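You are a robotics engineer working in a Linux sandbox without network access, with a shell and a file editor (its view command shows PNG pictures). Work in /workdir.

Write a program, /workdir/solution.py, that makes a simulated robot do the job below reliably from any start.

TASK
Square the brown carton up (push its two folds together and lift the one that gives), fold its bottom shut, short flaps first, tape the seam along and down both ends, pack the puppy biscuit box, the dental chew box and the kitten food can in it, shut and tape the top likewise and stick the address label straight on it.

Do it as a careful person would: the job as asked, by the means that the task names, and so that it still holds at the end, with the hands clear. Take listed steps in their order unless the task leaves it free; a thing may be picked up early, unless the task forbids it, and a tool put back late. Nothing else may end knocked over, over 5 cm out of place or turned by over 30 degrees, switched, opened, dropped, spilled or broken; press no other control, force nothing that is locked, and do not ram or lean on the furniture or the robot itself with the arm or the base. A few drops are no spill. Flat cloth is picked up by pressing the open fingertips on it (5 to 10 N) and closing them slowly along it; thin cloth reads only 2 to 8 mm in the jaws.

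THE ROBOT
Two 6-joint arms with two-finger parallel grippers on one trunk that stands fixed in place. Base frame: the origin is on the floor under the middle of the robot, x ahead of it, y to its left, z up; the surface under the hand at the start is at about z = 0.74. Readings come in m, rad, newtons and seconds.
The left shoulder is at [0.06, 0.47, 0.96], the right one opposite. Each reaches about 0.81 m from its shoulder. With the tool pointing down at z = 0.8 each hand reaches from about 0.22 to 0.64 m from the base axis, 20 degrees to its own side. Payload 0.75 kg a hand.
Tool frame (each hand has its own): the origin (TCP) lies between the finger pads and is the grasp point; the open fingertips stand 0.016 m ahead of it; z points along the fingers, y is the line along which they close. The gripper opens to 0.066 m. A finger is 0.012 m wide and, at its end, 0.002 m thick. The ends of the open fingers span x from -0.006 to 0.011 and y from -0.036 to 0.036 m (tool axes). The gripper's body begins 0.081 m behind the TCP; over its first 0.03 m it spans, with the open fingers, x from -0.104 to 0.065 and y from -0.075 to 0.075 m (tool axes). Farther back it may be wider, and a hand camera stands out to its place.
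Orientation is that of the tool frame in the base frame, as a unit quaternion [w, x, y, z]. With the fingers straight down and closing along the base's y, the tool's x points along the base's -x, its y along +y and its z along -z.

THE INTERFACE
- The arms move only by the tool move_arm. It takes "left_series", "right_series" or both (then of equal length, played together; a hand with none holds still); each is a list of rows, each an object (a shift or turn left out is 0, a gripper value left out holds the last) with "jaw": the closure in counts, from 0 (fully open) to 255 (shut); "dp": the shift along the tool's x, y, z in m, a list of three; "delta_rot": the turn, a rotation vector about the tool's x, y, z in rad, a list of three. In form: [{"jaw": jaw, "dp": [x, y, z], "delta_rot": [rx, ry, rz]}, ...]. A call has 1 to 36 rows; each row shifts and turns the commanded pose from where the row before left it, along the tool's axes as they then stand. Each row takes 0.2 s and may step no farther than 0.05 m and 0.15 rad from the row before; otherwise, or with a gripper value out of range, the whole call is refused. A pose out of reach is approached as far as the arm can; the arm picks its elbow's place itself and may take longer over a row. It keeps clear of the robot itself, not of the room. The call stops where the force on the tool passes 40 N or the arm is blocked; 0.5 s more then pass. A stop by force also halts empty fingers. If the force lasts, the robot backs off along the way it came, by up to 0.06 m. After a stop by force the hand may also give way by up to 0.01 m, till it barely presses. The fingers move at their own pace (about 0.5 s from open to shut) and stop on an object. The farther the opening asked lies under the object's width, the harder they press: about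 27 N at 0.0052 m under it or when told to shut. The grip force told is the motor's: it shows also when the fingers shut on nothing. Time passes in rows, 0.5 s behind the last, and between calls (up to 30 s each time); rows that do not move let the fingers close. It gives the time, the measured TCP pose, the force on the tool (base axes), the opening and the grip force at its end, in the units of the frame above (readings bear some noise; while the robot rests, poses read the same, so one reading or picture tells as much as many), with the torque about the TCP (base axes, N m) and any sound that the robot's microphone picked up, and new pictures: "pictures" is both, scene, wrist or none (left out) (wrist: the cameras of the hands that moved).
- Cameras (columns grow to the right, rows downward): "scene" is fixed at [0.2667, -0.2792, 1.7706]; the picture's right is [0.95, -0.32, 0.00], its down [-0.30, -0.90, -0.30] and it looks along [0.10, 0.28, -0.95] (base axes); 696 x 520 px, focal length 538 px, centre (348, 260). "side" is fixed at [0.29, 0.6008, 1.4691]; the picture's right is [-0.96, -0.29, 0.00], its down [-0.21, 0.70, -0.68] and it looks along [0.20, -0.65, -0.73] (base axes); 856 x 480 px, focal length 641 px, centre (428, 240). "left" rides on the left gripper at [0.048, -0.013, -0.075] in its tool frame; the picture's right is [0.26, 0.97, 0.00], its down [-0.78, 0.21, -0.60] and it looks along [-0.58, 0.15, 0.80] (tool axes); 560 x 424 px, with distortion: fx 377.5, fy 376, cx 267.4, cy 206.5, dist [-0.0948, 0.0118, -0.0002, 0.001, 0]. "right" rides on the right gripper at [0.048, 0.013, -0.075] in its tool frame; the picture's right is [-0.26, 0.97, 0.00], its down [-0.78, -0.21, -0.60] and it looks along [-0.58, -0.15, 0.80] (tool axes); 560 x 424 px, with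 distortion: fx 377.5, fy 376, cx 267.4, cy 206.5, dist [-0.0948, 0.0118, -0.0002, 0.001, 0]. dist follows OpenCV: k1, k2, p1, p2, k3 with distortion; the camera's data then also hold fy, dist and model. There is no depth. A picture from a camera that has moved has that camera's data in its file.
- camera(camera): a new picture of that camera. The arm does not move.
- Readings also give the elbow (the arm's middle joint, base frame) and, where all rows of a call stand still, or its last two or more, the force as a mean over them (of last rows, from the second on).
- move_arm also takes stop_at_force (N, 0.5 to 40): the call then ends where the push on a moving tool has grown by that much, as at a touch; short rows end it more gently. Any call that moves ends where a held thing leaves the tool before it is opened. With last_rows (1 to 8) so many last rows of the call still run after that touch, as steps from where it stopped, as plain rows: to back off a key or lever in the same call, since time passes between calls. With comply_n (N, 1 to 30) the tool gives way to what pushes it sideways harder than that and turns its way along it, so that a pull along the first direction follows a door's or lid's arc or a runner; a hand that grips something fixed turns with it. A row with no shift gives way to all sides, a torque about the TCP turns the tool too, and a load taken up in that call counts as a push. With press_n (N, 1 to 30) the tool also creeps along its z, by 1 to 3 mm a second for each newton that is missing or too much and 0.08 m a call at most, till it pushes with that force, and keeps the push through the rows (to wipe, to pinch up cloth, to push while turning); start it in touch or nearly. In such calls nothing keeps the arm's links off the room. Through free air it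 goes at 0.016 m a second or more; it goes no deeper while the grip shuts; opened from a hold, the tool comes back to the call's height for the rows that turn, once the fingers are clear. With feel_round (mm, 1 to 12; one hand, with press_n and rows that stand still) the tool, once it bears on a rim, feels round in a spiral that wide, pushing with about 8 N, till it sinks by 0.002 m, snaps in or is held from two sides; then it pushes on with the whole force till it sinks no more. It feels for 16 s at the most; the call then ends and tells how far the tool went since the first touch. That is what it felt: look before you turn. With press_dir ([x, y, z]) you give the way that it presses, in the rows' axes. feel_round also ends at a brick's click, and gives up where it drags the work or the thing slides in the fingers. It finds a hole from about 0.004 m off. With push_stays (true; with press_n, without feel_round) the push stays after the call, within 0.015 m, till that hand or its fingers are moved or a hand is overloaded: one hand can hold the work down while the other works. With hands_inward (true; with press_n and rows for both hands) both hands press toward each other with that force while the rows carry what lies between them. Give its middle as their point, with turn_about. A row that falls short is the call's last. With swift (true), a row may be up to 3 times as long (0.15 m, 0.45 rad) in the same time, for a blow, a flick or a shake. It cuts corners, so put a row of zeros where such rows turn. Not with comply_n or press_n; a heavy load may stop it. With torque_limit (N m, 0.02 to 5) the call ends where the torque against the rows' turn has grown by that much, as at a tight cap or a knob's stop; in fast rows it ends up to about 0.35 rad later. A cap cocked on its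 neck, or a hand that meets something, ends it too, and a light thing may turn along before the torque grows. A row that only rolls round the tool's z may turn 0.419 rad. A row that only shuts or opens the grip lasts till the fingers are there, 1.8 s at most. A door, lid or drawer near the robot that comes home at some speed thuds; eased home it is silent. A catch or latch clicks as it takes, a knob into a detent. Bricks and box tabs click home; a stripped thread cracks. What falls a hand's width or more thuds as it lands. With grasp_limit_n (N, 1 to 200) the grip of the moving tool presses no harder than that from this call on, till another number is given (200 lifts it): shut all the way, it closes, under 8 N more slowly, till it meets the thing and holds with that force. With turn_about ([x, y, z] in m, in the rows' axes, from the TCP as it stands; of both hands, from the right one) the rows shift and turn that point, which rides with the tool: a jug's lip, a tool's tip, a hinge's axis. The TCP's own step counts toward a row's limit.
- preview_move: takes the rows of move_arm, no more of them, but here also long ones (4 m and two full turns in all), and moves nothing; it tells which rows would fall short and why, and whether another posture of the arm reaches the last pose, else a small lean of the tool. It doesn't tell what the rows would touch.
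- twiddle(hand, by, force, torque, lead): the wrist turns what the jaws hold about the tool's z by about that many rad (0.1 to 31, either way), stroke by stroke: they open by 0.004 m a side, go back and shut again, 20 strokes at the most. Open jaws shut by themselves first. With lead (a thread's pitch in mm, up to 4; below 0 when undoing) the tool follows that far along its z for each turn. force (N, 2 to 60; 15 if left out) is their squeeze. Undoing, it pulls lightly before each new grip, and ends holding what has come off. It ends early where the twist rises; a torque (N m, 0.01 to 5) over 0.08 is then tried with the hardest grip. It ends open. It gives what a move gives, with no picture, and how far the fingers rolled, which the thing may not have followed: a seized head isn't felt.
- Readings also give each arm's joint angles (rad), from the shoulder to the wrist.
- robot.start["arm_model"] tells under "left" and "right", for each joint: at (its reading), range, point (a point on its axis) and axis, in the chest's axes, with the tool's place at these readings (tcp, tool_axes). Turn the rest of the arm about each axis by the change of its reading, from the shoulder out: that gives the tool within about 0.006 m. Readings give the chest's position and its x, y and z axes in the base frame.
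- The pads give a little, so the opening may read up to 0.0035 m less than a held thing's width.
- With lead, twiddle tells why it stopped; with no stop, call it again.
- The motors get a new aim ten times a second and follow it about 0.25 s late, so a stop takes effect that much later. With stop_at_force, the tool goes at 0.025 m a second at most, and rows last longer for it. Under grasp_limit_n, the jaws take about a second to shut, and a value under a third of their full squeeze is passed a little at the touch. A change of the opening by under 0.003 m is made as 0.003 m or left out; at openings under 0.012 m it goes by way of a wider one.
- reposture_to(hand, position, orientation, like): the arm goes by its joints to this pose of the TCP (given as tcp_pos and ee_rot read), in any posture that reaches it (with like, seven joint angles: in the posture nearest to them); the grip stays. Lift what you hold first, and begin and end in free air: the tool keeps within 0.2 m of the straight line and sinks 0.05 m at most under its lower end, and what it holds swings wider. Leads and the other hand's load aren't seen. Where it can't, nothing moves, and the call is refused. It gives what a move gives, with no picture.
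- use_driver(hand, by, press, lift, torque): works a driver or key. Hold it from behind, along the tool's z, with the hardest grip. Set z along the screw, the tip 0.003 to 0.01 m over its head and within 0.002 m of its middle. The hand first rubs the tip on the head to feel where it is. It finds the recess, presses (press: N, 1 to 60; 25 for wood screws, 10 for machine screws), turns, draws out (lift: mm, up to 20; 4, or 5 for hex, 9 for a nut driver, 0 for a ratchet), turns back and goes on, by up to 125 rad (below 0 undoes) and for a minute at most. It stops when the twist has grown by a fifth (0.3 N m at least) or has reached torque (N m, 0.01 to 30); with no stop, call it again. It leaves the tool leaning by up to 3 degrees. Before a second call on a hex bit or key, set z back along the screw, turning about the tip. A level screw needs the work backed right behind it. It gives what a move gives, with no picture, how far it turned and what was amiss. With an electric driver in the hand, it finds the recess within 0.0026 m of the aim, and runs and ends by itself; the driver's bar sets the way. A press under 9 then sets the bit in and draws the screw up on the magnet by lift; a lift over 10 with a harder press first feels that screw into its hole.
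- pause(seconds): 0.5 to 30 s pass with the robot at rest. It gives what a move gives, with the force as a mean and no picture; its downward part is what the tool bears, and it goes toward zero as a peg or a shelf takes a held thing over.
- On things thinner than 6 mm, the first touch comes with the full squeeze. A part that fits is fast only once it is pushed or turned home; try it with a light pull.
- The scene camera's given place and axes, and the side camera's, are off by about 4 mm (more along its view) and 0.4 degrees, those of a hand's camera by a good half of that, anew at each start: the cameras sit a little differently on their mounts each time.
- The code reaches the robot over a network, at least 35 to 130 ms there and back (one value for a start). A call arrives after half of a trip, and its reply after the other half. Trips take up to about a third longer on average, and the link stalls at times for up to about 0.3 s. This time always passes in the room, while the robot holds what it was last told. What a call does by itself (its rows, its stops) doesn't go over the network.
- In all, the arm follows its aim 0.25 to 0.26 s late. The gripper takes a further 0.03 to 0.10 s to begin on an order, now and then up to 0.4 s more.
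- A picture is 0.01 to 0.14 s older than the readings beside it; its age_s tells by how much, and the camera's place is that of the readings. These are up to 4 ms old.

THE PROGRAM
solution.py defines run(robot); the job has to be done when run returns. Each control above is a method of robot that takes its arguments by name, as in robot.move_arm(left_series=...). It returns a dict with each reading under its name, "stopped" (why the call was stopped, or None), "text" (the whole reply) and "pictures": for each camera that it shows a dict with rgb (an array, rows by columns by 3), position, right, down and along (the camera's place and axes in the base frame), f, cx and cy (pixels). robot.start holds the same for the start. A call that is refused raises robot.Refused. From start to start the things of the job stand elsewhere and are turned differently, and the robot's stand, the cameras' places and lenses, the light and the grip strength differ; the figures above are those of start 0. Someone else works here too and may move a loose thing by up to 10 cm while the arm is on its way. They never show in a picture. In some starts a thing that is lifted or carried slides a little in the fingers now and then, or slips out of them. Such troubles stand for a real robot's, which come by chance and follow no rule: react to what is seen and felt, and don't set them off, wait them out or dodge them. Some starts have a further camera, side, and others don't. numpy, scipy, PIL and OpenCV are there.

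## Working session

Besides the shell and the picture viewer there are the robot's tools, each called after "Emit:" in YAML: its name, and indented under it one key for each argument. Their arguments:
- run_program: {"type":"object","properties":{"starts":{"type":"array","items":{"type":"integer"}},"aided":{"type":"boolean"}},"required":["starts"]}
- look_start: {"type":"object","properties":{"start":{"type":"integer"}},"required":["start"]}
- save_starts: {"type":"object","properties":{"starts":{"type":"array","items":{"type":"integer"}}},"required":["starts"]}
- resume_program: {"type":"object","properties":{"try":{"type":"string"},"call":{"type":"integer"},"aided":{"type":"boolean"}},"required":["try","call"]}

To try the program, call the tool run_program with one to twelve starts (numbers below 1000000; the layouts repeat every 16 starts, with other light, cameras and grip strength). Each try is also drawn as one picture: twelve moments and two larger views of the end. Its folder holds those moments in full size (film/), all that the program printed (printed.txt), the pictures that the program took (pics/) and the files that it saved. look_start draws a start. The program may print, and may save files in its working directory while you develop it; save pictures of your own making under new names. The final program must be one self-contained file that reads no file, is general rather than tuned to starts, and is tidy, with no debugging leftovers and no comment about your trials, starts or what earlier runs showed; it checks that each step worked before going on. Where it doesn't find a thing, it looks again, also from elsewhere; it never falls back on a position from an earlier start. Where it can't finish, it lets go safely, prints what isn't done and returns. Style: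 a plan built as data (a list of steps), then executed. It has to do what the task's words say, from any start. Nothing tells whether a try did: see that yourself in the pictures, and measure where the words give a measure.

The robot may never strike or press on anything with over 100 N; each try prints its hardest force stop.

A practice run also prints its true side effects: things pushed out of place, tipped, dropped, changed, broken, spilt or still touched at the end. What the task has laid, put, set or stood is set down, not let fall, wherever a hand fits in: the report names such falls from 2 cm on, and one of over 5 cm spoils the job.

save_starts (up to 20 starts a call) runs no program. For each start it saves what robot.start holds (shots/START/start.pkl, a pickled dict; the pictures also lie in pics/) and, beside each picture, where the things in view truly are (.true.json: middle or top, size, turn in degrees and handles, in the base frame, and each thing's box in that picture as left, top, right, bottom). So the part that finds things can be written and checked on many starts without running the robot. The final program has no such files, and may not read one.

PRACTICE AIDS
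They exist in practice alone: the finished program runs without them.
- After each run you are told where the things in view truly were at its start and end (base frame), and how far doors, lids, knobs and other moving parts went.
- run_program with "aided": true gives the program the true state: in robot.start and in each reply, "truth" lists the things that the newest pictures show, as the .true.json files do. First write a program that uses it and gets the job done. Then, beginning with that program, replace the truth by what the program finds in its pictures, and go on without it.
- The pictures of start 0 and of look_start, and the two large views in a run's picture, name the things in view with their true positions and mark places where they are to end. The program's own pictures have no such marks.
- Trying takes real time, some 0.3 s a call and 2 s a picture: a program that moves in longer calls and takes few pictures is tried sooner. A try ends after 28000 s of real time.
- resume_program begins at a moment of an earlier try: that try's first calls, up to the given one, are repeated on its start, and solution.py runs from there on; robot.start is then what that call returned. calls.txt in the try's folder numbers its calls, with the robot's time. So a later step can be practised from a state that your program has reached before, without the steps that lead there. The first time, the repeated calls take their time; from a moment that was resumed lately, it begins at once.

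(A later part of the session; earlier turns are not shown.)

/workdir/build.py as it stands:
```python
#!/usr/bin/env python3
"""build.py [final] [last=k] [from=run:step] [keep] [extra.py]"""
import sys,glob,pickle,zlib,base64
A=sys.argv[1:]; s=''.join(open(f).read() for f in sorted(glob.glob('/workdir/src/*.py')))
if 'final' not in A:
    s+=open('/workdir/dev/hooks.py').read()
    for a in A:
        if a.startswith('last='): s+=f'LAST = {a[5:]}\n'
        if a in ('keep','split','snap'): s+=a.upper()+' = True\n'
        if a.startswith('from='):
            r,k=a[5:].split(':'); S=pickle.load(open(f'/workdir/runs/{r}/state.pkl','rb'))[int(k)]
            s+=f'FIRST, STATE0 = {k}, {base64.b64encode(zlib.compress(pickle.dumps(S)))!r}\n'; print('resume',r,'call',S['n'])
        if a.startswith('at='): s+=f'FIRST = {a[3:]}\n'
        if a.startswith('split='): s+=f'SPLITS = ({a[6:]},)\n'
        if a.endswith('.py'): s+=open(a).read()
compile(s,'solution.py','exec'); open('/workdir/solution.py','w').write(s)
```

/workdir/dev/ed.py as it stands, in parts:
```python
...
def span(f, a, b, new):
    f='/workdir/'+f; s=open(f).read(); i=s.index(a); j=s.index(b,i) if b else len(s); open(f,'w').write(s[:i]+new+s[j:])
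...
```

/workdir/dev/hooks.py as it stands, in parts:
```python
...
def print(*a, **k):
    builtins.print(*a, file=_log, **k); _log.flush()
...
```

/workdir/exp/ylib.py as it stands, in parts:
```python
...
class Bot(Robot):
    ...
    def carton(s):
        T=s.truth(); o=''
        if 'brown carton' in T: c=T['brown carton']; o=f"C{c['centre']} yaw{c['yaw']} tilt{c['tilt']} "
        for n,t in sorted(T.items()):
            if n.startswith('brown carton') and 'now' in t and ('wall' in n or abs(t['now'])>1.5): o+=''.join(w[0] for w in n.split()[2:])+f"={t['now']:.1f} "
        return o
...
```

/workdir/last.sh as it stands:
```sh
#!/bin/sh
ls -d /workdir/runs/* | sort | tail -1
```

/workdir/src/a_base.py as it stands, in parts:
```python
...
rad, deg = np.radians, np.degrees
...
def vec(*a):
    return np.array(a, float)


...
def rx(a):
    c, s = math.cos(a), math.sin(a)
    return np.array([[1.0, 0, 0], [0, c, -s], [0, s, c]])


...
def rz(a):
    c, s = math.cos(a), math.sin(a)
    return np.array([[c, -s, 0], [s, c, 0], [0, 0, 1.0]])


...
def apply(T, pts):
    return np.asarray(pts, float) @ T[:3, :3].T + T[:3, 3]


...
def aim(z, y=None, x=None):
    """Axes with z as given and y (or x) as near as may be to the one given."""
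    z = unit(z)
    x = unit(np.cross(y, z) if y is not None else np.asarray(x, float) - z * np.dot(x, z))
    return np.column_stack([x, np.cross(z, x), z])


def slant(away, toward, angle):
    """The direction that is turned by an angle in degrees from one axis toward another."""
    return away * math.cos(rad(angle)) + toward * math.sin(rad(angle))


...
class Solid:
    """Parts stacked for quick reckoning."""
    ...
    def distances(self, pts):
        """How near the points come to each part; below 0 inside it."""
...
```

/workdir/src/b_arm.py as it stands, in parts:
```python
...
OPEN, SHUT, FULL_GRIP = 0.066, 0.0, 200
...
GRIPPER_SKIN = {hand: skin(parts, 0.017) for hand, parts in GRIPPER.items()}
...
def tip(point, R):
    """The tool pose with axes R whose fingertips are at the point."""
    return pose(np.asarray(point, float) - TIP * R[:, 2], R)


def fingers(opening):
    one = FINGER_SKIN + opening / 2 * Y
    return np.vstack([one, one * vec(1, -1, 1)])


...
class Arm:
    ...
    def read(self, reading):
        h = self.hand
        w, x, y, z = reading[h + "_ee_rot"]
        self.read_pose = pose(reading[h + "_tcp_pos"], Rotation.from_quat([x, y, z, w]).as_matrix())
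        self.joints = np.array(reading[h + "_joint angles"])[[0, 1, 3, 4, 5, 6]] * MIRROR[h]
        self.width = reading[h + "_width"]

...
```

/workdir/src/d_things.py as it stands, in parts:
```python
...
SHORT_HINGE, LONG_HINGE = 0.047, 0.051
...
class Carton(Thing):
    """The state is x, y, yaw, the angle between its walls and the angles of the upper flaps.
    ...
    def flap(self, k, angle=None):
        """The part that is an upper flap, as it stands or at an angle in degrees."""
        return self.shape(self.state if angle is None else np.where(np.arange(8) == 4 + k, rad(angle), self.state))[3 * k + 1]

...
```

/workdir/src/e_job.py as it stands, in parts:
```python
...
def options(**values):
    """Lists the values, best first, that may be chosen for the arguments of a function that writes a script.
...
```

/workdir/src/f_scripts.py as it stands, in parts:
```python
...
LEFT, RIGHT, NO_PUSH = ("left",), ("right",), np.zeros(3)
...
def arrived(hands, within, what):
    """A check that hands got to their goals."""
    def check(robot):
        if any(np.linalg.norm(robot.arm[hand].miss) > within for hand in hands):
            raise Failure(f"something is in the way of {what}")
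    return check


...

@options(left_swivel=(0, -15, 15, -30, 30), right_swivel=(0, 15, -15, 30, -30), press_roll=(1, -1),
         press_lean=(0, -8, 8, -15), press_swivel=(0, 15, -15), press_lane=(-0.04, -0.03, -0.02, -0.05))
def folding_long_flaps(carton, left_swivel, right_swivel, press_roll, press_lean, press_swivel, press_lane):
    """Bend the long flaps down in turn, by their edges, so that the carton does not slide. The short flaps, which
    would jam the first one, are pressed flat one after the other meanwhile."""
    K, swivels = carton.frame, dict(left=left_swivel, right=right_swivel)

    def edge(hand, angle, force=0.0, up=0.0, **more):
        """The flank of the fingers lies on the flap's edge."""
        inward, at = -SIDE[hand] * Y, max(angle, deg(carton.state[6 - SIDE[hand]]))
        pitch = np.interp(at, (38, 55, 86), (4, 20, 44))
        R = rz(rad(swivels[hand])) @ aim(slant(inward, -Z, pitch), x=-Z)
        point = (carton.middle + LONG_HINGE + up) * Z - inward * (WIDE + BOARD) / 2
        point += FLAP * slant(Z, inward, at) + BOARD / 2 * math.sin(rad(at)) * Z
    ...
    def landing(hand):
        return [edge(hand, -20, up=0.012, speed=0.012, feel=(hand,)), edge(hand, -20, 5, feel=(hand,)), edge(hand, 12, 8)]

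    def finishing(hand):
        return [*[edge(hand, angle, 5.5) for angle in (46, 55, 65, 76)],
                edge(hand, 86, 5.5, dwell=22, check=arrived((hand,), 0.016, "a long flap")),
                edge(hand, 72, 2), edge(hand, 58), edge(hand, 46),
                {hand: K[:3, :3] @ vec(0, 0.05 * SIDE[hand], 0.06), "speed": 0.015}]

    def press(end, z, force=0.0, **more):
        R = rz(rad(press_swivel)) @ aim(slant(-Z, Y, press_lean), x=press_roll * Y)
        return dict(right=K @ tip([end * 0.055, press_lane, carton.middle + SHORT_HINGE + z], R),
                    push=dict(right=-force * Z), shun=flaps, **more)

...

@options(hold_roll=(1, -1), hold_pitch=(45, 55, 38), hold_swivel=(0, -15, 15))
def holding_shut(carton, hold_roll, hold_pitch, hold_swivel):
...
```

```bash
cd /workdir && sed -n 60,164p src/a_base.py && cat dev/off.py | head -40 && cat dev/dry.py
```

```text
        T[:3, :3] = R
    return T


def spot(x, y, yaw):
    """A frame on the table."""
    return pose([x, y, TABLE], rz(yaw))


def inv(T):
    return pose(-T[:3, :3].T @ T[:3, 3], T[:3, :3].T)


def apply(T, pts):
    return np.asarray(pts, float) @ T[:3, :3].T + T[:3, 3]


def shifted(T, by):
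    return pose(T[:3, 3] + by, T[:3, :3])


def aim(z, y=None, x=None):
    """Axes with z as given and y (or x) as near as may be to the one given."""
    z = unit(z)
    x = unit(np.cross(y, z) if y is not None else np.asarray(x, float) - z * np.dot(x, z))
    return np.column_stack([x, np.cross(z, x), z])


def slant(away, toward, angle):
    """The direction that is turned by an angle in degrees from one axis toward another."""
    return away * math.cos(rad(angle)) + toward * math.sin(rad(angle))


def between(A, B, s):
    return pose(A[:3, 3] + s * (B[:3, 3] - A[:3, 3]), A[:3, :3] @ rot(s * rotvec(A[:3, :3].T @ B[:3, :3])))


def gap(A, B):
    """The distance and the angle between two poses."""
    cosine = (np.sum(A[:3, :3] * B[:3, :3]) - 1) / 2
    return np.linalg.norm(B[:3, 3] - A[:3, 3]), math.acos(min(1, max(-1, cosine)))


def wrap(a, period=2 * math.pi):
    return (a + period / 2) % period - period / 2


Part = namedtuple("Part", "T half colour round")


def block(x, y, z, colour="any"):
    """A block between the given bounds."""
    low, high = np.array([x, y, z], float).T
    return Part(pose((low + high) / 2), np.abs(high - low) / 2, colour, False)


def drum(x, y, radius, z, colour="any"):
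    """An upright cylinder."""
    return Part(pose([x, y, (z[0] + z[1]) / 2]), vec(radius, radius, (z[1] - z[0]) / 2), colour, True)


def placed(T, parts):
    return [part._replace(T=T @ part.T) for part in parts]


def skin(parts, step):
    """Points all over the parts' faces."""
    points = []
    for part in parts:
        grid = np.stack(np.meshgrid(*[np.linspace(-1, 1, math.ceil(2 * h / step) + 1) for h in part.half]), -1)
        grid = grid[np.abs(grid).max(-1) == 1]
        if part.round:
            grid[:, :2] /= np.maximum(np.linalg.norm(grid[:, :2], axis=1, keepdims=True), 1)
        points.append(apply(part.T, grid * part.half))
    return np.vstack(points)


class Solid:
    """Parts stacked for quick reckoning."""

    def __init__(self, parts):
        self.T, self.half, self.colour, self.round = (np.array(column) for column in zip(*parts))

    def distances(self, pts):
        """How near the points come to each part; below 0 inside it."""
        local = np.abs((pts - self.T[:, None, :3, 3]) @ self.T[:, :3, :3])
        local[self.round, :, 0] = np.hypot(local[self.round, :, 0], local[self.round, :, 1])
        local[self.round, :, 1] = 0
        out = local - self.half[:, None]
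        deepest = np.maximum(np.maximum(out[..., 0], out[..., 1]), out[..., 2]).min(1)
        np.maximum(out, 0, out=out)
        return np.sqrt(np.einsum("pnk,pnk->pn", out, out).min(1)) + np.minimum(deepest, 0)

    def entries(self, eye, rays):
        """How far each unit ray runs before it enters each part."""
        start = (eye - self.T[:, None, :3, 3]) @ self.T[:, :3, :3]
        way = rays @ self.T[:, :3, :3] + 1e-12
        half = np.maximum(self.half[:, None] - 0.0002, 0.0001)
        first, second = (-half - start) / way, (half - start) / way
        near, far = np.minimum(first, second).max(-1), np.maximum(first, second).min(-1)
        for k in np.flatnonzero(self.round):
            a, b = (way[k, :, :2] ** 2).sum(-1), way[k, :, :2] @ start[k, 0, :2]
            root = np.sqrt(np.maximum(b * b - a * (start[k, 0, :2] @ start[k, 0, :2] - half[k, 0, 0] ** 2), 0))
            near[k], far[k] = np.maximum(near[k], (-b - root) / a), np.minimum(far[k], (root - b) / a)
        return np.where((near < far) & (far > 0), near, np.inf)
import glob,pickle,sys,time,json
for f in sorted(glob.glob('/workdir/src/*.py')): exec(compile(open(f).read(),f,'exec'))
np.set_printoptions(suppress=True,precision=3,linewidth=220)
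class Fake:
    class Refused(Exception): pass
    def __init__(s,start): s.start=start
def view_of(d):
    v=View.__new__(View); v.__dict__.update(d); v.maps={}; return v
class Mock:
    "kinematic stand-in for the robot"
    class Refused(Exception): pass
    def __init__(s,n):
        s.start=pickle.load(open(f'/workdir/shots/{n}/start.pkl','rb')); s.t=0; s.n=0; s.truth={}
        s.T={h:Arm(h,s.start).read_pose for h in HANDS}; s.w={h:OPEN for h in HANDS}; s.q={h:Arm(h,s.start).joints for h in HANDS}; s.A={h:Arm(h,s.start) for h in HANDS}
    def reading(s):
        r=dict(time=round(s.t,1),stopped=None,text='',pictures={}); s.n+=1
        for h in HANDS:
            q=solve(h,s.T[h])[0]; q=q-s.A[h].weight_lag(q); s.q[h]=q; T=forward(h,q)[0]; x,y,z,w=Rotation.from_matrix(T[:3,:3]).as_quat()
            r.update({h+'_tcp_pos':T[:3,3].tolist(),h+'_ee_rot':[w,x,y,z],h+'_joint angles':np.insert(q*MIRROR[h],2,0).tolist(),h+'_wrist_force':[0,0,0],h+'_width':s.w[h]})
        return r
    def move_arm(s,left_series,right_series,grasp_limit_n=0):
        assert 1<=len(left_series)==len(right_series)<=36
        for h,rows in zip(HANDS,(left_series,right_series)):
            for r in rows:
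                json.dumps(r); assert np.linalg.norm(r['dp'])<=0.05 and np.linalg.norm(r['delta_rot'])<=0.15 and 0<=r['jaw']<=255
                s.T[h]=s.T[h]@pose(r['dp'],rot(r['delta_rot'])); s.w[h]=OPEN*(1-r['jaw']/255)
        s.t+=0.2*len(left_series)+0.65; return s.reading()
    def reposture_to(s,hand,position,orientation,like):
        w,x,y,z=orientation; s.T[hand]=pose(position,Rotation.from_quat([x,y,z,w]).as_matrix()); s.t+=1; return s.reading()
    def camera(s,camera): s.n+=1; s.t+=0.1; return dict(text='',pictures={camera:s.start['pictures'][camera]})
def survey_of(run):
    d=pickle.load(open(f'/workdir/runs/{run}/views.pkl','rb')); r=Robot(Fake(d['start'])); e=Eyes(r); V=[view_of(v) for v in d['views']]
    for v in V:
        if v.camera in HANDS:
            for f in np.split(fingers(OPEN),2): v.hide(apply(v.T@inv(e.mount[v.camera]),np.vstack([f,f+0.004*X])),12)
    return r,e,V,d['truth']

def draw(v,parts,box=None,size=(420,320),others=()):
    im=v.rgb[...,::-1].copy(); S=Solid(parts); k,p,d=outline(S,v.T[:3,3]); P=np.einsum('nij,nj->ni',S.T[k,:3,:3],p)+S.T[k,:3,3]
    e=v.T[:3,3]; ok=Solid(parts+list(others)).entries(e,unit(P-e)).min(0)>np.linalg.norm(P-e,axis=1)-0.0006; px=v.project(P[ok])
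"""dry.py layouts... : run the plan on the kinematic mock, with the finder stubbed"""
exec(open('/workdir/dev/off.py').read())
sys.path.insert(0,'/workdir/dev'); from lay import truth
import os
def setup(n):
    m=Mock(n); job=Job(m); T=truth(n); c=T['brown carton']
    job.carton.state=vec(*c['centre'][:2],rad(c['yaw']+180),rad(178),0,0,0,0)
    for g in job.goods: t=T[g.name]; g.state=vec(*t['centre'][:2],rad(t['yaw']))
    t=T['address label']; job.label.state=vec(*t['centre'][:2],rad(t['yaw']+90))
    f=f'/tmp/gun{n}.pkl'
    if not os.path.exists(f):
        V=[View(k,d) for k,d in m.start['pictures'].items()]; job.gun.sure=0.2
        locate(job.gun,V,[],vec(0.38,-0.45,0),(0.17,0.22),0.8); pickle.dump(job.gun.state,open(f,'wb'))
    job.gun.state=pickle.load(open(f,'rb'))
    job.edge=0.225 if n in (2,3,6,10,12) else 0.275; job.furnish()
    for h in HANDS: job.robot.anchor(h)
    return m,job
Job.find=lambda s,*a,**k: True
Eyes.shoot=lambda s,c: None
measure_grip=lambda job: gun_grip(49,0.05,0.016)
def holds(*a): return lambda r: None
def arrived(*a): return lambda r: None
_p=Job.perform
Job.perform=lambda s,script: _p(s,[{k:v for k,v in l.items() if k not in('check','feel')} for l in script])
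_rd=Mock.reading
def rd(s): r=_rd(s); r['text']='rip snap'; return r
Mock.reading=rd
_w=Job.weigh; OUT=[]
def w(s,write,choices,*a,**k):
    t=time.time(); c,v=_w(s,write,choices,*a,**k); name=getattr(write,'func',write).__name__
    OUT.append(f"{name[:14]}={c:.1f}"+(f"({time.time()-t:.0f}s)" if time.time()-t>3 else '')+('['+' '.join(f'{n[:9]}:{x}' for n,x in v.items() if x!=choices[n][0])+']' if VERB or c>3 else '')+('\n        '+explain(s,write(**v),*a)+'\n       ' if c>LIM else '')); return c,v
Job.weigh=w
def explain(job,script,touched,room=0.025,top=6,lim=0.5):
    "labelled worst margins of a script"
    named=[('furn',p) for p in job.furniture]+[(t.name[:7],p) for t in job.things if t not in touched and all(t is not a.load.thing for a in job.robot.arm.values()) for p in t.parts]
    solid=Solid([p for _,p in named]); arms=job.robot.arm; L={}
    def note(i,what,m,raw): 
        if m<L.get((i,what),(9,))[0]: L[(i,what)]=(m,raw)
    def near(P): d=solid.distances(P); return named[d.argmin()][0],d.min()
    stations={h:[(a.goal,a.push,a.opening)] for h,a in arms.items()}; joints={h:a.q for h,a in arms.items()}; loads={h:a.load for h,a in arms.items()}
    for i,leg in enumerate(script):
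        loads.update(leg.get('load',{}))
        if 'sweep' in leg:
            n,d=near(leg['sweep']); note(i,'sweep-'+n,(d+0.003)/room,d); rest=np.percentile(np.append(leg['sweep'][leg['sweep'][:,2]<TABLE+0.01,0],1),15)-job.edge; note(i,'edge',(rest+0.01)/0.03,rest)
        hands=[h for h in HANDS if h in leg]; stations={h:w[-1:] for h,w in stations.items()}; coarse=99 if 'travel' in leg else 1
        lay_out(stations,**{**motion(leg),'push':None,'dwell':0,'speed':0.05*coarse,'turn':0.3*coarse})
        for k in range(1,len(stations['left']) if hands else 0):
            for h in hands:
                T,_,o=stations[h][k]; last=joints[h]; joints[h],slack=solve(h,T); q=joints[h]; tips,body=arm_skin(h,q,o)
                m=np.concatenate([q-LIMITS[:,0],LIMITS[:,1]-q]); note(i,h[0]+('-reach' if slack<m.min()-1e-6 else f'-q{m.argmin()%6}'),slack/0.25,slack)
                note(i,h[0]+'-jump',(1.6*coarse-np.abs(q-last).max())/0.8,0)
                n,d=near(np.vstack([tips,apply(T,loads[h].skin)])); note(i,h[0]+'-tips-'+n,(d+0.008)/room,d)
                n,d=near(body); note(i,h[0]+'-body-'+n,(d+0.003)/room,d); d=body[:,2].min()-TABLE; note(i,h[0]+'-table',(d+0.003)/room,d)
            right=arm_parts('right',joints['right'],stations['right'][k][2])+placed(stations['right'][k][0],loads['right'].parts)
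            d=Solid(right).distances(np.vstack(arm_skin('left',joints['left'],stations['left'][k][2]))).min(); note(i,'arms',(d+0.005)/0.025,d)
    G={}
    for (i,w),(m,raw) in L.items():
        if m<lim: G.setdefault(w,[]).append((m,raw,i))
    return '; '.join(f"{w} {min(v)[1]:.3f}@{min(v)[2]}({min(x[2] for x in v)}-{max(x[2] for x in v)})" for w,v in sorted(G.items(),key=lambda kv:min(kv[1]))[:top])+f' /{len(script)}'
VERB='-v' in sys.argv; LIM=3
if __name__=='__main__':
  for n in [int(a) for a in sys.argv[1:] if a[0]!='-'] or range(16):
    m,job=setup(n); print('==',n,'gun',job.gun.state); t0=time.time()
    for st in PLAN[1:]:
        OUT.clear()
        try: st.act(job)
        except Failure as e: print('  FAIL',st.what,e,' '.join(OUT)); break
        o=[x for x in OUT if VERB or float(x.split('=')[1].split('(')[0].split('[')[0])>3]
        if o or VERB: print(f'  {st.what[:22]:22s} t={m.t:.0f}',' '.join(o))
    print('  end t',round(m.t),'calls',m.n,'cpu',round(time.time()-t0))
```

```bash
cd /workdir && cat > dev/t4.py <<'E'
exec(open('/workdir/dev/off.py').read())
c=Carton(); c.stance='on bottom'; c.state=vec(0,0,0,rad(90),rad(90),0,rad(90),0); K=c.frame
for upto in (28,35):
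  S=Solid([c.flap(3),c.flap(1),c.flap(1,upto)])
  for t in (15,20,25,30):
    out=[]
    for end,roll,lean,lane,sw in itertools.product((1,-1),(1,-1),range(-24,25,4),np.arange(-0.065,0,0.005),(0,-10,10,-20,20)):
        R=rz(rad(sw))@rx(rad(lean))@aim(slant(-Z,end*X,t),x=roll*Y)
        side=R[:,1]*np.sign(R[0,1])*end
        T=K@tip(vec(end*0.05,lane,c.middle+SHORT_HINGE)-0.034*side,R)
        P=np.vstack([apply(T,fingers(OPEN)),apply(T,GRIPPER_SKIN['right'])])
        out.append((round(S.distances(P).min(),4),end,roll,lean,round(lane,3),sw))
    out.sort(reverse=True); print(upto,t,out[:3],[o for o in out if o[5]==0][:3])
E
python3 dev/t4.py | sed 's/np.float64//g'
```

```text
28 15 [((0.0165), -1, 1, -24, (-0.06), 0), ((0.0143), -1, 1, -20, (-0.065), 10), ((0.0141), 1, 1, -16, (-0.065), -10)] [((0.0165), -1, 1, -24, (-0.06), 0), ((0.0134), -1, 1, -20, (-0.055), 0), ((0.0128), 1, 1, -12, (-0.05), 0)]
28 20 [((0.0169), -1, 1, -24, (-0.055), 0), ((0.0166), -1, 1, -24, (-0.065), 10), ((0.015), -1, 1, -20, (-0.065), 10)] [((0.0169), -1, 1, -24, (-0.055), 0), ((0.0131), -1, 1, -20, (-0.05), 0), ((0.0125), -1, 1, -24, (-0.05), 0)]
28 25 [((0.0127), -1, 1, -24, (-0.06), 10), ((0.0111), 1, 1, -20, (-0.065), -20), ((0.0111), -1, 1, -20, (-0.065), 20)] [((0.0107), -1, 1, -24, (-0.045), 0), ((0.0096), 1, 1, -24, (-0.055), 0), ((0.0096), -1, 1, -24, (-0.055), 0)]
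28 30 [((0.0076), 1, 1, -24, (-0.055), -10), ((0.0076), -1, 1, -24, (-0.02), -10), ((0.0076), -1, 1, -24, (-0.035), 0)] [((0.0076), -1, 1, -24, (-0.035), 0), ((0.0063), -1, 1, -24, (-0.04), 0), ((0.0052), 1, 1, -20, (-0.05), 0)]
35 15 [((0.0115), -1, 1, -24, (-0.065), 0), ((0.0106), 1, -1, 4, (-0.005), 0), ((0.0106), -1, -1, 4, (-0.005), 0)] [((0.0115), -1, 1, -24, (-0.065), 0), ((0.0106), 1, -1, 4, (-0.005), 0), ((0.0106), -1, -1, 4, (-0.005), 0)]
35 20 [((0.0119), -1, 1, -24, (-0.06), 0), ((0.0085), -1, 1, -24, (-0.055), 0), ((0.0082), -1, 1, -24, (-0.065), 10)] [((0.0119), -1, 1, -24, (-0.06), 0), ((0.0085), -1, 1, -24, (-0.055), 0), ((0.0081), -1, 1, -20, (-0.055), 0)]
35 25 [((0.0101), -1, 1, -24, (-0.065), 10), ((0.0096), -1, 1, -24, (-0.055), 0), ((0.0095), -1, 1, -24, (-0.05), 0)] [((0.0096), -1, 1, -24, (-0.055), 0), ((0.0095), -1, 1, -24, (-0.05), 0), ((0.0074), -1, 1, -20, (-0.05), 0)]
35 30 [((0.008), 1, -1, 20, (-0.005), -10), ((0.0073), 1, -1, 24, (-0.005), -10), ((0.0063), -1, 1, -24, (-0.04), 0)] [((0.0063), -1, 1, -24, (-0.04), 0), ((0.0052), -1, 1, -20, (-0.05), 0), ((0.005), 1, 1, 0, (-0.04), 0)]
```

```bash
cd /workdir && python3 - <<'E'
import sys; sys.path.insert(0,'dev'); from ed import *
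span(F,'@options(left_swivel=(0, -15, 15, -30, 30), right_swivel','    K, swivels =','''@options(left_swivel=(0, -15, 15, -30, 30), right_swivel=(0, 15, -15, 30, -30), press_end=(1, -1),
         press_way=((1, -24, -0.058), (-1, 4, -0.005), (1, -16, -0.052), (-1, 14, -0.003), (1, -4, -0.042)),
         press_swivel=(0, 10, -10))
def folding_long_flaps(carton, left_swivel, right_swivel, press_end, press_way, press_swivel):
    """Bend the long flaps down in turn, by their edges, so that the carton does not slide. The short flaps, which
    would jam the first one, are held flat meanwhile."""
''')
span(F,'    def press(end, z, force','@options(hold_roll','''    def press(z, force=0.0, **more):
        """One open fingertip is on one short flap, and the flank of the other finger on the other one's edge."""
        roll, lean, lane = press_way
        R = rz(rad(press_swivel)) @ rx(rad(lean)) @ aim(slant(-Z, press_end * X, 20), x=roll * Y)
        upper = vec(press_end * 0.048, lane, carton.middle + SHORT_HINGE + z)
        return dict(right=K @ tip(upper - 0.035 * np.sign(R[2, 1] - R[2, 2] * R[1, 1]) * R[:, 1], R),
                    push=dict(right=-force * Z), shun=[carton.flap(3), carton.flap(1), carton.flap(1, 33)], **more)

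    return [dict(edge("left", -20, up=0.04), right=press(0.14)["right"], travel=True, jaws=dict(left=SHUT, right=OPEN)),
            press(0.055, feel=RIGHT), press(0.03, speed=0.008),
            press(-0.005, 5, speed=0.005, dwell=1, check=arrived(RIGHT, 0.012, "pressing the short flaps")),
            *landing("left"), edge("left", 24, 8), edge("left", 36, 7, dwell=1),
            press(0.01, speed=0.008), press(0.14), *finishing("left"),
            edge("right", -20, up=0.04, travel=True, jaws=dict(right=SHUT)), *landing("right"),
            edge("right", 24, 8), edge("right", 36, 7), *finishing("right")]


''')
sub(F,"np.sign(R[2, 1] - R[2, 2] * R[1, 1]) * R[:, 1]","press_end * np.sign(R[0, 1]) * R[:, 1]")
E
./build.py from=112_start1:12 split=12 last=12
```

```text
resume 112_start1 call 342
```

Emit:
resume_program:
  try: "112_start1"
  call: 342
  aided: true

```text
start 1: the program ran to its end; ended at 817 s after 58 calls; force stops 0; side effects: none; picture: runs/113_start1/film.png
truly, at the start (base frame, m): brown carton middle [0.46, -0.113, 0.742], turned -90.0 degrees; puppy biscuit box middle [0.481, 0.086, 0.759], turned 70.0 degrees; brown carton inside top [0.415, -0.113, 0.828], turned -90.0 degrees; dental chew box middle [0.313, 0.223, 0.756], turned 93.0 degrees; kitten food can middle [0.317, 0.087, 0.759], turned 77.0 degrees; address label middle [0.575, 0.147, 0.815], turned -90.0 degrees; brown carton left bottom flap middle [0.37, -0.077, 0.749], turned to 0.0 degrees (shut 90.0, open 0.0); brown carton front bottom flap middle [0.366, -0.113, 0.742], turned to 0.0 degrees (shut 90.0, open 0.0); brown carton back bottom flap middle [0.366, -0.282, 0.752], turned to 0.0 degrees (shut 90.0, open 0.0); brown carton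 left wall middle [0.46, -0.077, 0.749], turned to 2.0 degrees (shut 90.0, open 0.0); orange ball middle [0.327, 0.301, 0.762], turned -90.0 degrees; brown carton right bottom flap middle [0.37, -0.318, 0.745], turned to -0.0 degrees (shut 90.0, open 0.0); brown carton back wall middle [0.46, -0.282, 0.752], turned to 178.0 degrees (shut 90.0, open 0.0); blue ball middle [0.389, 0.301, 0.762], turned -90.0 degrees; brown carton right wall middle [0.46, -0.318, 0.745], turned to 2.0 degrees (shut 90.0, open 0.0); brown carton left top flap middle [0.55, -0.077, 0.749], turned to 0.0 degrees (shut 90.0, open 0.0)
truly, at the end (base frame, m): brown carton middle [0.369, -0.229, 0.792], turned 160.0 degrees; puppy biscuit box middle [0.378, -0.19, 0.766], turned -22.0 degrees; address label middle [0.575, 0.147, 0.815], turned -90.0 degrees; brown carton front top flap middle [0.381, -0.198, 0.871], turned to 49.8 degrees (shut 90.0, open 0.0); brown carton back top flap middle [0.417, -0.097, 0.87], turned to 50.7 degrees (shut 90.0, open 0.0); brown carton right top flap middle [0.325, -0.12, 0.841], turned to 87.7 degrees (shut 90.0, open 0.0); brown carton right wall middle [0.285, -0.105, 0.792], turned to 89.4 degrees (shut 90.0, open 0.0); brown carton back wall middle [0.428, -0.066, 0.792], turned to 90.6 degrees (shut 90.0, open 0.0); brown carton left top flap middle [0.472, -0.175, 0.841], turned to 87.7 degrees (shut 90.0, open 0.0); brown carton right bottom flap middle [0.325, -0.12, 0.745], turned to 89.7 degrees (shut 90.0, open 0.0); brown carton front bottom flap middle [0.384, -0.189, 0.742], turned to 90.0 degrees (shut 90.0, open 0.0); brown carton left wall middle [0.513, -0.19, 0.792], turned to 89.4 degrees (shut 90.0, open 0.0); brown carton left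 bottom flap middle [0.472, -0.175, 0.745], turned to 89.7 degrees (shut 90.0, open 0.0); orange ball middle [0.327, 0.301, 0.762], turned -90.0 degrees; label feeder middle [0.601, 0.147, 0.777], turned -90.0 degrees; blue ball middle [0.389, 0.301, 0.762], turned -90.0 degrees
truly, parts that move: brown carton left bottom flap turns from 90 (shut) to 0 (open) degrees: 0 at the start, 0 to 89.9 on the way, 89.7 at the end; brown carton front bottom flap turns from 90 (shut) to 0 (open) degrees: 0 at the start, 0 to 90.2 on the way, 90 at the end; brown carton back bottom flap turns from 90 (shut) to 0 (open) degrees: 0 at the start, 0 to 90.2 on the way, 90 at the end; brown carton left wall turns from 90 (shut) to 0 (open) degrees: 2 at the start, 2 to 89.4 on the way, 89.4 at the end; brown carton right bottom flap turns from 90 (shut) to 0 (open) degrees: -0 at the start, -0 to 89.9 on the way, 89.7 at the end; brown carton back wall turns from 90 (shut) to 0 (open) degrees: 178 at the start, 90.6 to 178 on the way, 90.6 at the end; brown carton right wall turns from 90 (shut) to 0 (open) degrees: 2 at the start, 2 to 89.4 on the way, 89.4 at the end; brown carton left top flap turns from 90 (shut) to 0 (open) degrees: 0 at the start, 0 to 127.7 on the way, 87.7 at the end
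```

```bash
cd /workdir && cat > log.sh <<'E'
#!/bin/bash
d=${1:+runs/$1}; d=${d:-$(./last.sh)}
sed -E 's/ wall=(89|90)| (bb|fb|lb|rb)=90| t90//g' $d/log.txt | grep -v 'MOVED.*76[36]\]$' | cut -c1-${W:-130}
E
chmod +x log.sh; ./log.sh
```

```text
STEP 12 fold the long flaps of the top [342] t=0
  plan write 3.4 yaw:-18 left_swivel:30 press_way:(1, -4, -0.042) press_swivel:10 last_lead:55 rise:0.09
  plan shifting 0.0 
   .[344] r[313,-153,892] m[-1,-1,1] F[0,0,0] w45 C[312,-158,792] y92 lt=75 rt=75  
   .[345] r[313,-153,892] m[-1,-2,0] F[1,1,4] w3 C[311,-159,792] y92 lt=75 rt=75  
   .[346] r[315,-169,892] m[3,-3,1] F[3,2,-3] w3 C[315,-176,793] y102 lt=75 rt=75  
   MOVED [347] dental chew box [457,-190,764]->[462,-175,764]
   .[347] r[321,-184,892] m[2,-1,1] F[2,3,-4] w3 C[320,-190,793] y114 lt=75 rt=75  
   MOVED [348] dental chew box [462,-175,764]->[464,-160,764]
   MOVED [348] kitten food can [423,-93,766]->[410,-88,767]
   .[348] r[331,-198,892] m[1,-1,1] F[3,2,-2] w3 C[329,-203,793] y125 lt=75 rt=75  
   .[349] r[342,-209,892] m[2,-2,1] F[0,0,-2] w3 C[341,-215,793] y137 lt=75 rt=75  
   .[350] r[357,-218,892] m[0,-1,0] F[-3,-1,0] w3 C[353,-222,792] y148 lt=75 rt=75  
   .[351] r[373,-223,892] m[1,-3,1] F[-3,-1,-1] w3 C[370,-230,792] y160 lt=75 rt=75  
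   .[352]  C[370,-230,792] y160 lt=75 rt=75  
   .[353] r[373,-223,892] m[1,-3,0] F[-2,-2,0] w44 C[370,-230,792] y160 lt=75 rt=75  
   .[354] r[373,-223,952] m[2,-3,2] F[0,0,-2] w44 C[370,-230,792] y160 lt=75 rt=75  
  see[359] brown carton q0.71/1 [401,-144] [-20,91,78,-2,75,-1] err[1,4,1] 0.3 | C[370,-230,792] y160 lt=75 rt=75 
  plan write 1.6 left_swivel:15 press_end:-1 press_way:(1, -4, -0.042) last_lead:55 rise:0.09
  plan folding_long_flaps 1.4 left_swivel:15 press_end:-1 press_way:(1, -4, -0.042)
   .[361] r[372,-179,883] m[-2,-2,0] F[0,0,1] w66 C[370,-230,792] y160 lt=75 rt=75  
   .[362] r[372,-179,858] m[0,-1,0] F[0,0,1] w66 C[370,-230,792] y160 lt=75 rt=75  
   .[363] r[372,-179,823] m[-5,1,-5] F[-1,-1,2] w66 C[370,-230,792] y160 lt=94 rt=97  
   .[364] l[430,-77,953] m[2,2,-2] F[0,1,2] w0 C[370,-230,792] y160 lt=94 rt=97  
   .[365] l[430,-77,941] m[-2,1,-4] F[0,2,8] w0 C[370,-230,792] y160 lt=94 rt=98  
   .[366] l[423,-96,939] m[-1,-2,-6] F[-3,5,10] w0 C[370,-230,792] y160 bt=18 lt=95 rt=98  
   .[367] l[417,-112,934] m[-2,-2,-7] F[-3,3,10] w0 C[370,-230,792] y160 bt=30 lt=95 rt=98  
   .[368] l[412,-127,926] m[-2,-1,-11] F[-2,3,7] w0 C[370,-230,792] y160 bt=42 lt=95 rt=98  
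   .[369] r[372,-179,838] m[-1,5,1] F[0,1,-1] w66 C[370,-230,792] y160 bt=43 lt=86 rt=87  
   .[370] r[372,-179,968] m[0,3,1] F[0,0,-1] w66 C[370,-230,792] y160 bt=43 lt=86 rt=87  
   .[371] l[408,-138,914] m[-3,-1,-12] F[-2,4,4] w0 C[370,-230,792] y160 bt=52 lt=87 rt=88  
   .[372] l[405,-148,901] m[-3,-1,-12] F[-4,4,6] w0 C[370,-230,792] y160 bt=62 lt=88 rt=88  
   .[373] l[402,-155,885] m[-2,1,-14] F[-4,5,5] w0 C[370,-230,792] y160 bt=73 lt=89 rt=89  
   .[374] l[401,-161,867] m[-1,2,-15] F[-5,5,5] w0 C[370,-230,792] y160 bt=84 lt=89 rt=89  
   .[375] l[400,-163,850] m[-1,0,-10] F[-4,6,6] w0 C[370,-230,792] y160 bt=90 lt=90 rt=90  
   .[376] l[401,-159,874] m[-2,-1,-3] F[5,-6,-2] w0 C[369,-229,792] y160 bt=71 lt=88 rt=89  
   .[377] l[404,-150,896] m[0,-2,0] F[5,-5,-2] w0 C[369,-229,792] y160 bt=53 lt=87 rt=88  
   .[378] l[408,-138,914] m[1,-1,0] F[5,-5,-2] w0 C[369,-229,792] y160 bt=51 lt=87 rt=88  
   .[379] l[425,-91,974] m[0,-2,0] F[4,-4,-2] w0 C[369,-229,792] y160 bt=51 lt=87 rt=88  
   .[382] r[377,-212,953] m[2,-3,-1] F[2,0,2] w0 C[369,-229,792] y160 bt=51 lt=87 rt=88  
   .[383] r[377,-212,941] m[-3,1,-3] F[0,-1,5] w0 C[369,-229,792] y160 bt=51 lt=87 rt=88  
   .[384] r[383,-193,939] m[-4,3,-4] F[-3,-2,12] w0 C[369,-229,792] y160 bt=51 ft=14 lt=87 rt=88  
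   .[385] r[389,-177,934] m[-4,3,-5] F[-3,-2,9] w0 C[369,-229,792] y160 bt=51 ft=26 lt=87 rt=88  
   .[386] r[394,-163,926] m[-3,3,-5] F[-3,0,8] w0 C[369,-229,792] y160 bt=51 ft=38 lt=87 rt=88  
   .[387] r[399,-151,914] m[-5,1,-4] F[-2,-2,3] w0 C[369,-229,792] y160 bt=51 ft=46 lt=87 rt=88  
   .[388] r[402,-142,901] m[-5,2,-4] F[-2,-1,2] w0 C[369,-229,792] y160 bt=51 ft=55 lt=88 rt=88  
   .[389] r[405,-134,885] m[-4,2,-2] F[-3,-1,3] w0 C[369,-229,792] y160 bt=51 ft=64 lt=88 rt=88  
   .[390] r[407,-129,867] m[-4,3,-6] F[-3,1,5] w0 C[369,-229,792] y160 bt=51 ft=78 lt=89 rt=89  
   .[391] r[407,-127,850] m[-4,2,-8] F[-2,-1,4] w0 C[369,-229,792] y160 bt=51 ft=88 lt=90 rt=90  
   .[392] r[406,-130,874] m[-3,3,-3] F[1,3,0] w0 C[369,-229,792] y160 bt=51 ft=70 lt=89 rt=88  
   .[393] r[403,-139,896] m[2,2,1] F[1,2,0] w0 C[369,-229,792] y160 bt=51 ft=53 lt=88 rt=88  
   .[394] r[399,-151,914] m[1,0,-3] F[0,0,1] w0 C[369,-229,792] y160 bt=51 ft=50 lt=88 rt=88  
   .[395] r[382,-198,974] m[2,1,0] F[3,1,-1] w0 C[369,-229,792] y160 bt=51 ft=50 lt=88 rt=88  
  see[400] brown carton q0.73/1 [401,-143] [-20,90,87,53,87,52] err[2,5,1] -0.0 | C[369,-229,792] y160 bt=51 ft=50 lt=88 rt=88 
ALL DONE
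END [400] t=816.8
```

```bash
cd /workdir && ./build.py from=113_start1:13 split=14
```

```text
resume 113_start1 call 400
```

Emit:
resume_program:
  try: "113_start1"
  call: 400
  aided: true

```text
start 1: the program ran to its end; ended at 852 s after 24 calls; force stops 0; side effects: none; picture: runs/114_start1/film.png
truly, at the start (base frame, m): brown carton middle [0.46, -0.113, 0.742], turned -90.0 degrees; puppy biscuit box middle [0.481, 0.086, 0.759], turned 70.0 degrees; brown carton inside top [0.415, -0.113, 0.828], turned -90.0 degrees; dental chew box middle [0.313, 0.223, 0.756], turned 93.0 degrees; kitten food can middle [0.317, 0.087, 0.759], turned 77.0 degrees; address label middle [0.575, 0.147, 0.815], turned -90.0 degrees; brown carton left bottom flap middle [0.37, -0.077, 0.749], turned to 0.0 degrees (shut 90.0, open 0.0); brown carton front bottom flap middle [0.366, -0.113, 0.742], turned to 0.0 degrees (shut 90.0, open 0.0); brown carton back bottom flap middle [0.366, -0.282, 0.752], turned to 0.0 degrees (shut 90.0, open 0.0); brown carton left wall middle [0.46, -0.077, 0.749], turned to 2.0 degrees (shut 90.0, open 0.0); orange ball middle [0.327, 0.301, 0.762], turned -90.0 degrees; brown carton right bottom flap middle [0.37, -0.318, 0.745], turned to -0.0 degrees (shut 90.0, open 0.0); brown carton back wall middle [0.46, -0.282, 0.752], turned to 178.0 degrees (shut 90.0, open 0.0); blue ball middle [0.389, 0.301, 0.762], turned -90.0 degrees; brown carton right wall middle [0.46, -0.318, 0.745], turned to 2.0 degrees (shut 90.0, open 0.0); brown carton left top flap middle [0.55, -0.077, 0.749], turned to 0.0 degrees (shut 90.0, open 0.0)
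truly, at the end (base frame, m): brown carton middle [0.348, -0.219, 0.792], turned 156.0 degrees; puppy biscuit box middle [0.36, -0.18, 0.766], turned -26.0 degrees; address label middle [0.575, 0.147, 0.815], turned -90.0 degrees; brown carton front top flap middle [0.362, -0.188, 0.869], turned to 52.7 degrees (shut 90.0, open 0.0); brown carton back top flap middle [0.404, -0.091, 0.87], turned to 52.2 degrees (shut 90.0, open 0.0); brown carton right top flap middle [0.311, -0.107, 0.841], turned to 87.8 degrees (shut 90.0, open 0.0); brown carton right wall middle [0.271, -0.09, 0.792], turned to 89.4 degrees (shut 90.0, open 0.0); brown carton back wall middle [0.417, -0.06, 0.792], turned to 90.6 degrees (shut 90.0, open 0.0); brown carton left top flap middle [0.455, -0.172, 0.841], turned to 87.9 degrees (shut 90.0, open 0.0); brown carton right bottom flap middle [0.311, -0.107, 0.745], turned to 89.7 degrees (shut 90.0, open 0.0); brown carton front bottom flap middle [0.366, -0.18, 0.742], turned to 90.0 degrees (shut 90.0, open 0.0); brown carton left wall middle [0.494, -0.189, 0.792], turned to 89.4 degrees (shut 90.0, open 0.0); brown carton left bottom flap middle [0.454, -0.172, 0.745], turned to 89.7 degrees (shut 90.0, open 0.0); orange ball middle [0.327, 0.301, 0.762], turned -90.0 degrees; blue ball middle [0.389, 0.301, 0.762], turned -90.0 degrees; label feeder middle [0.601, 0.147, 0.777], turned -90.0 degrees
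truly, parts that move: brown carton left bottom flap turns from 90 (shut) to 0 (open) degrees: 0 at the start, 0 to 89.8 on the way, 89.7 at the end; brown carton front bottom flap turns from 90 (shut) to 0 (open) degrees: 0 at the start, 0 to 90.1 on the way, 90 at the end; brown carton back bottom flap turns from 90 (shut) to 0 (open) degrees: 0 at the start, 0 to 90.1 on the way, 90 at the end; brown carton left wall turns from 90 (shut) to 0 (open) degrees: 2 at the start, 2 to 89.4 on the way, 89.4 at the end; brown carton right bottom flap turns from 90 (shut) to 0 (open) degrees: -0 at the start, -0 to 89.8 on the way, 89.7 at the end; brown carton back wall turns from 90 (shut) to 0 (open) degrees: 178 at the start, 90.6 to 178 on the way, 90.6 at the end; brown carton right wall turns from 90 (shut) to 0 (open) degrees: 2 at the start, 2 to 89.4 on the way, 89.4 at the end; brown carton left top flap turns from 90 (shut) to 0 (open) degrees: 0 at the start, 0 to 94.9 on the way, 87.9 at the end
```

```bash
cd /workdir && ./log.sh | sed -E 's/ (lt|rt|bt|ft)=90//g'
```

```text
STEP 13 tape the top [400] t=0
  plan holding_shut 0.0 
   .[402] l[316,-112,918] m[4,3,1] F[0,0,1] w66 C[369,-229,792] y160 bt=51 ft=50 lt=88 rt=88  
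   TXT 403 left hand out of reach, approached as far as the arm can: row 17 (row 17: the arm would meet the robot's body; short by
   .[403] l[313,-112,844] m[0,0,0] F[0,0,17] w66 C[369,-229,792] y160  
Trouble, trying to tape the top: a move was stopped (out of reach).
   .[404]  C[369,-229,792] y160  
   .[405] l[293,-104,935] m[1,6,-20] F[0,0,-2] w66 r[287,-252,1057] m[0,0,9] F[0,1,-2] w66 C[355,-226,792] y156 bt=52 ft=52 lt=88 
  see[412] brown carton q0.67/1 [392,-143] [-23,90,87,57,87,56] err[3,4,1] 1.1 | C[355,-226,792] y156 bt=52 ft=52 lt=88 rt=88 
  plan holding_shut 0.0 
   .[414] l[309,-108,918] m[0,0,0] F[0,2,1] w66 C[355,-226,792] y156 bt=52 ft=52 lt=88 rt=88  
   TXT 415 left hand out of reach, approached as far as the arm can: row 17 (row 17: the arm would meet the robot's body; short by
   .[415] l[308,-105,844] m[0,0,0] F[-2,4,20] w65 C[355,-226,792] y156 bt=89  
Trouble, trying to tape the top: a move was stopped (out of reach).
   .[416]  C[355,-226,792] y156  
   .[417] l[288,-97,926] m[-3,6,-21] F[1,0,-2] w66 r[289,-250,1052] m[2,-1,4] F[0,0,-3] w66 C[348,-219,792] y156 bt=52 ft=53 lt=88
  see[424] brown carton q0.67/1 [385,-136] [-24,90,87,55,87,57] err[2,4,1] 0.4 | C[348,-219,792] y156 bt=52 ft=53 lt=88 rt=88 
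NOT DONE tape the top
END [424] t=851.1
```

```bash
cd /workdir && grep TXT runs/114_start1/log.txt; ls runs/114_start1; tail -5 runs/114_start1/calls.txt | cut -c1-300; grep -rh "robot's body" runs/*/printed.txt runs/*/log.txt 2>/dev/null | cut -c1-260 | sort | uniq -c | head -20
```

```text
   TXT 403 left hand out of reach, approached as far as the arm can: row 17 (row 17: the arm would meet the robot's body; short by 0.007 m and 0.017 rad)
   TXT 415 left hand out of reach, approached as far as the arm can: row 17 (row 17: the arm would meet the robot's body; short by 0.006 m and 0.017 rad)
calls.txt
film
film.png
log.txt
pics
printed.txt
solution.py
state.pkl
420 851.1 s reposture_to
421 851.2 s camera
422 851.4 s camera
423 851.5 s camera
424 851.6 s camera
      1    TXT 16 left hand out of reach, approached as far as the arm can: row 9 (row 9: the arm would meet the robot's body; short by 0.003 m and 0.0 rad)
      1    TXT 403 left hand out of reach, approached as far as the arm can: row 17 (row 17: the arm would meet the robot's body; short by 0.007 m and 0.017 rad)
      1    TXT 415 left hand out of reach, approached as far as the arm can: row 17 (row 17: the arm would meet the robot's body; short by 0.006 m and 0.017 rad)
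      1    TXT 5 left hand out of reach, approached as far as the arm can: row 2 (row 2: the arm would meet the robot's body; short by 0.006 m and 0.0 rad)
      1    TXT 6 left hand out of reach, approached as far as the arm can: row 5 (row 5: the arm would meet the robot's body; short by 0.003 m and 0.0 rad)
      1    TXT 7 left hand out of reach, approached as far as the arm can: row 3 (row 3: the arm would meet the robot's body; short by 0.004 m and 0.0 rad)
      1 +y -0.15 0.15 right hand would fall short: row 2 (row 2: the arm would meet the robot's body; short by 0.154 m and 0.0 rad; no clear posture reaches the last pose f
      1 +y -0.15 0.2 right hand would fall short: row 2 (row 2: the arm would meet the robot's body; short by 0.115 m and 0.0 rad; no clear posture reaches the last pose f
      1 +y -0.15 0.23 right hand would fall short: row 2 (row 2: the arm would meet the robot's body; short by 0.113 m and 0.0 rad; no clear posture reaches the last pose f
      1 0 y=Y -0.15 0.1 right hand would fall short: row 2 (row 2: the arm would meet the robot's body; short by 0.127 m and 0.0 rad; no clear posture reaches the last pose f
      1 0 y=Y -0.15 0.15 right hand would fall short: row 2 (row 2: the arm would meet the robot's body; short by 0.117 m and 0.0 rad; no clear posture reaches the last pose f
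      1 0 y=Y -0.15 0.2 right hand would fall short: row 2 (row 2: the arm would meet the robot's body; short by 0.025 m and 0.0 rad; no clear posture reaches the last pose f
      1 45 x=-Y -0.15 0.1 right hand would fall short: row 2 (row 2: the arm would meet the robot's body; short by 0.245 m and 0.0 rad; no clear posture reaches the last pose f
      1 45 x=-Y -0.15 0.15 right hand would fall short: row 2 (row 2: the arm would meet the robot's body; short by 0.217 m and 0.0 rad; no clear posture reaches the last pose f
      1 45 x=-Y -0.15 0.2 right hand would fall short: row 2 (row 2: the arm would meet the robot's body; short by 0.061 m and 0.0 rad; no clear posture reaches the last pose f
      1 45 x=-Y -0.3 0.1 right hand would fall short: row 2 (row 2: the arm would meet the robot's body; short by 0.248 m and 0.0 rad; no clear posture reaches the last pose f
      1 45 x=-Y -0.3 0.15 right hand would fall short: row 2 (row 2: the arm would meet the robot's body; short by 0.22 m and 0.0 rad; no clear posture reaches the last pose fr
      1 45 y=Y -0.15 0.1 right hand would fall short: row 2 (row 2: the arm would meet the robot's body; short by 0.222 m and 0.0 rad; no clear posture reaches the last pose f
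      1 45 y=Y -0.15 0.15 right hand would fall short: row 2 (row 2: the arm would meet the robot's body; short by 0.165 m and 0.0 rad; no clear posture reaches the last pose f
      1 45 y=Y -0.15 0.2 right hand would fall short: row 2 (row 2: the arm would meet the robot's body; short by 0.074 m and 0.0 rad; no clear posture reaches the last pose f
```

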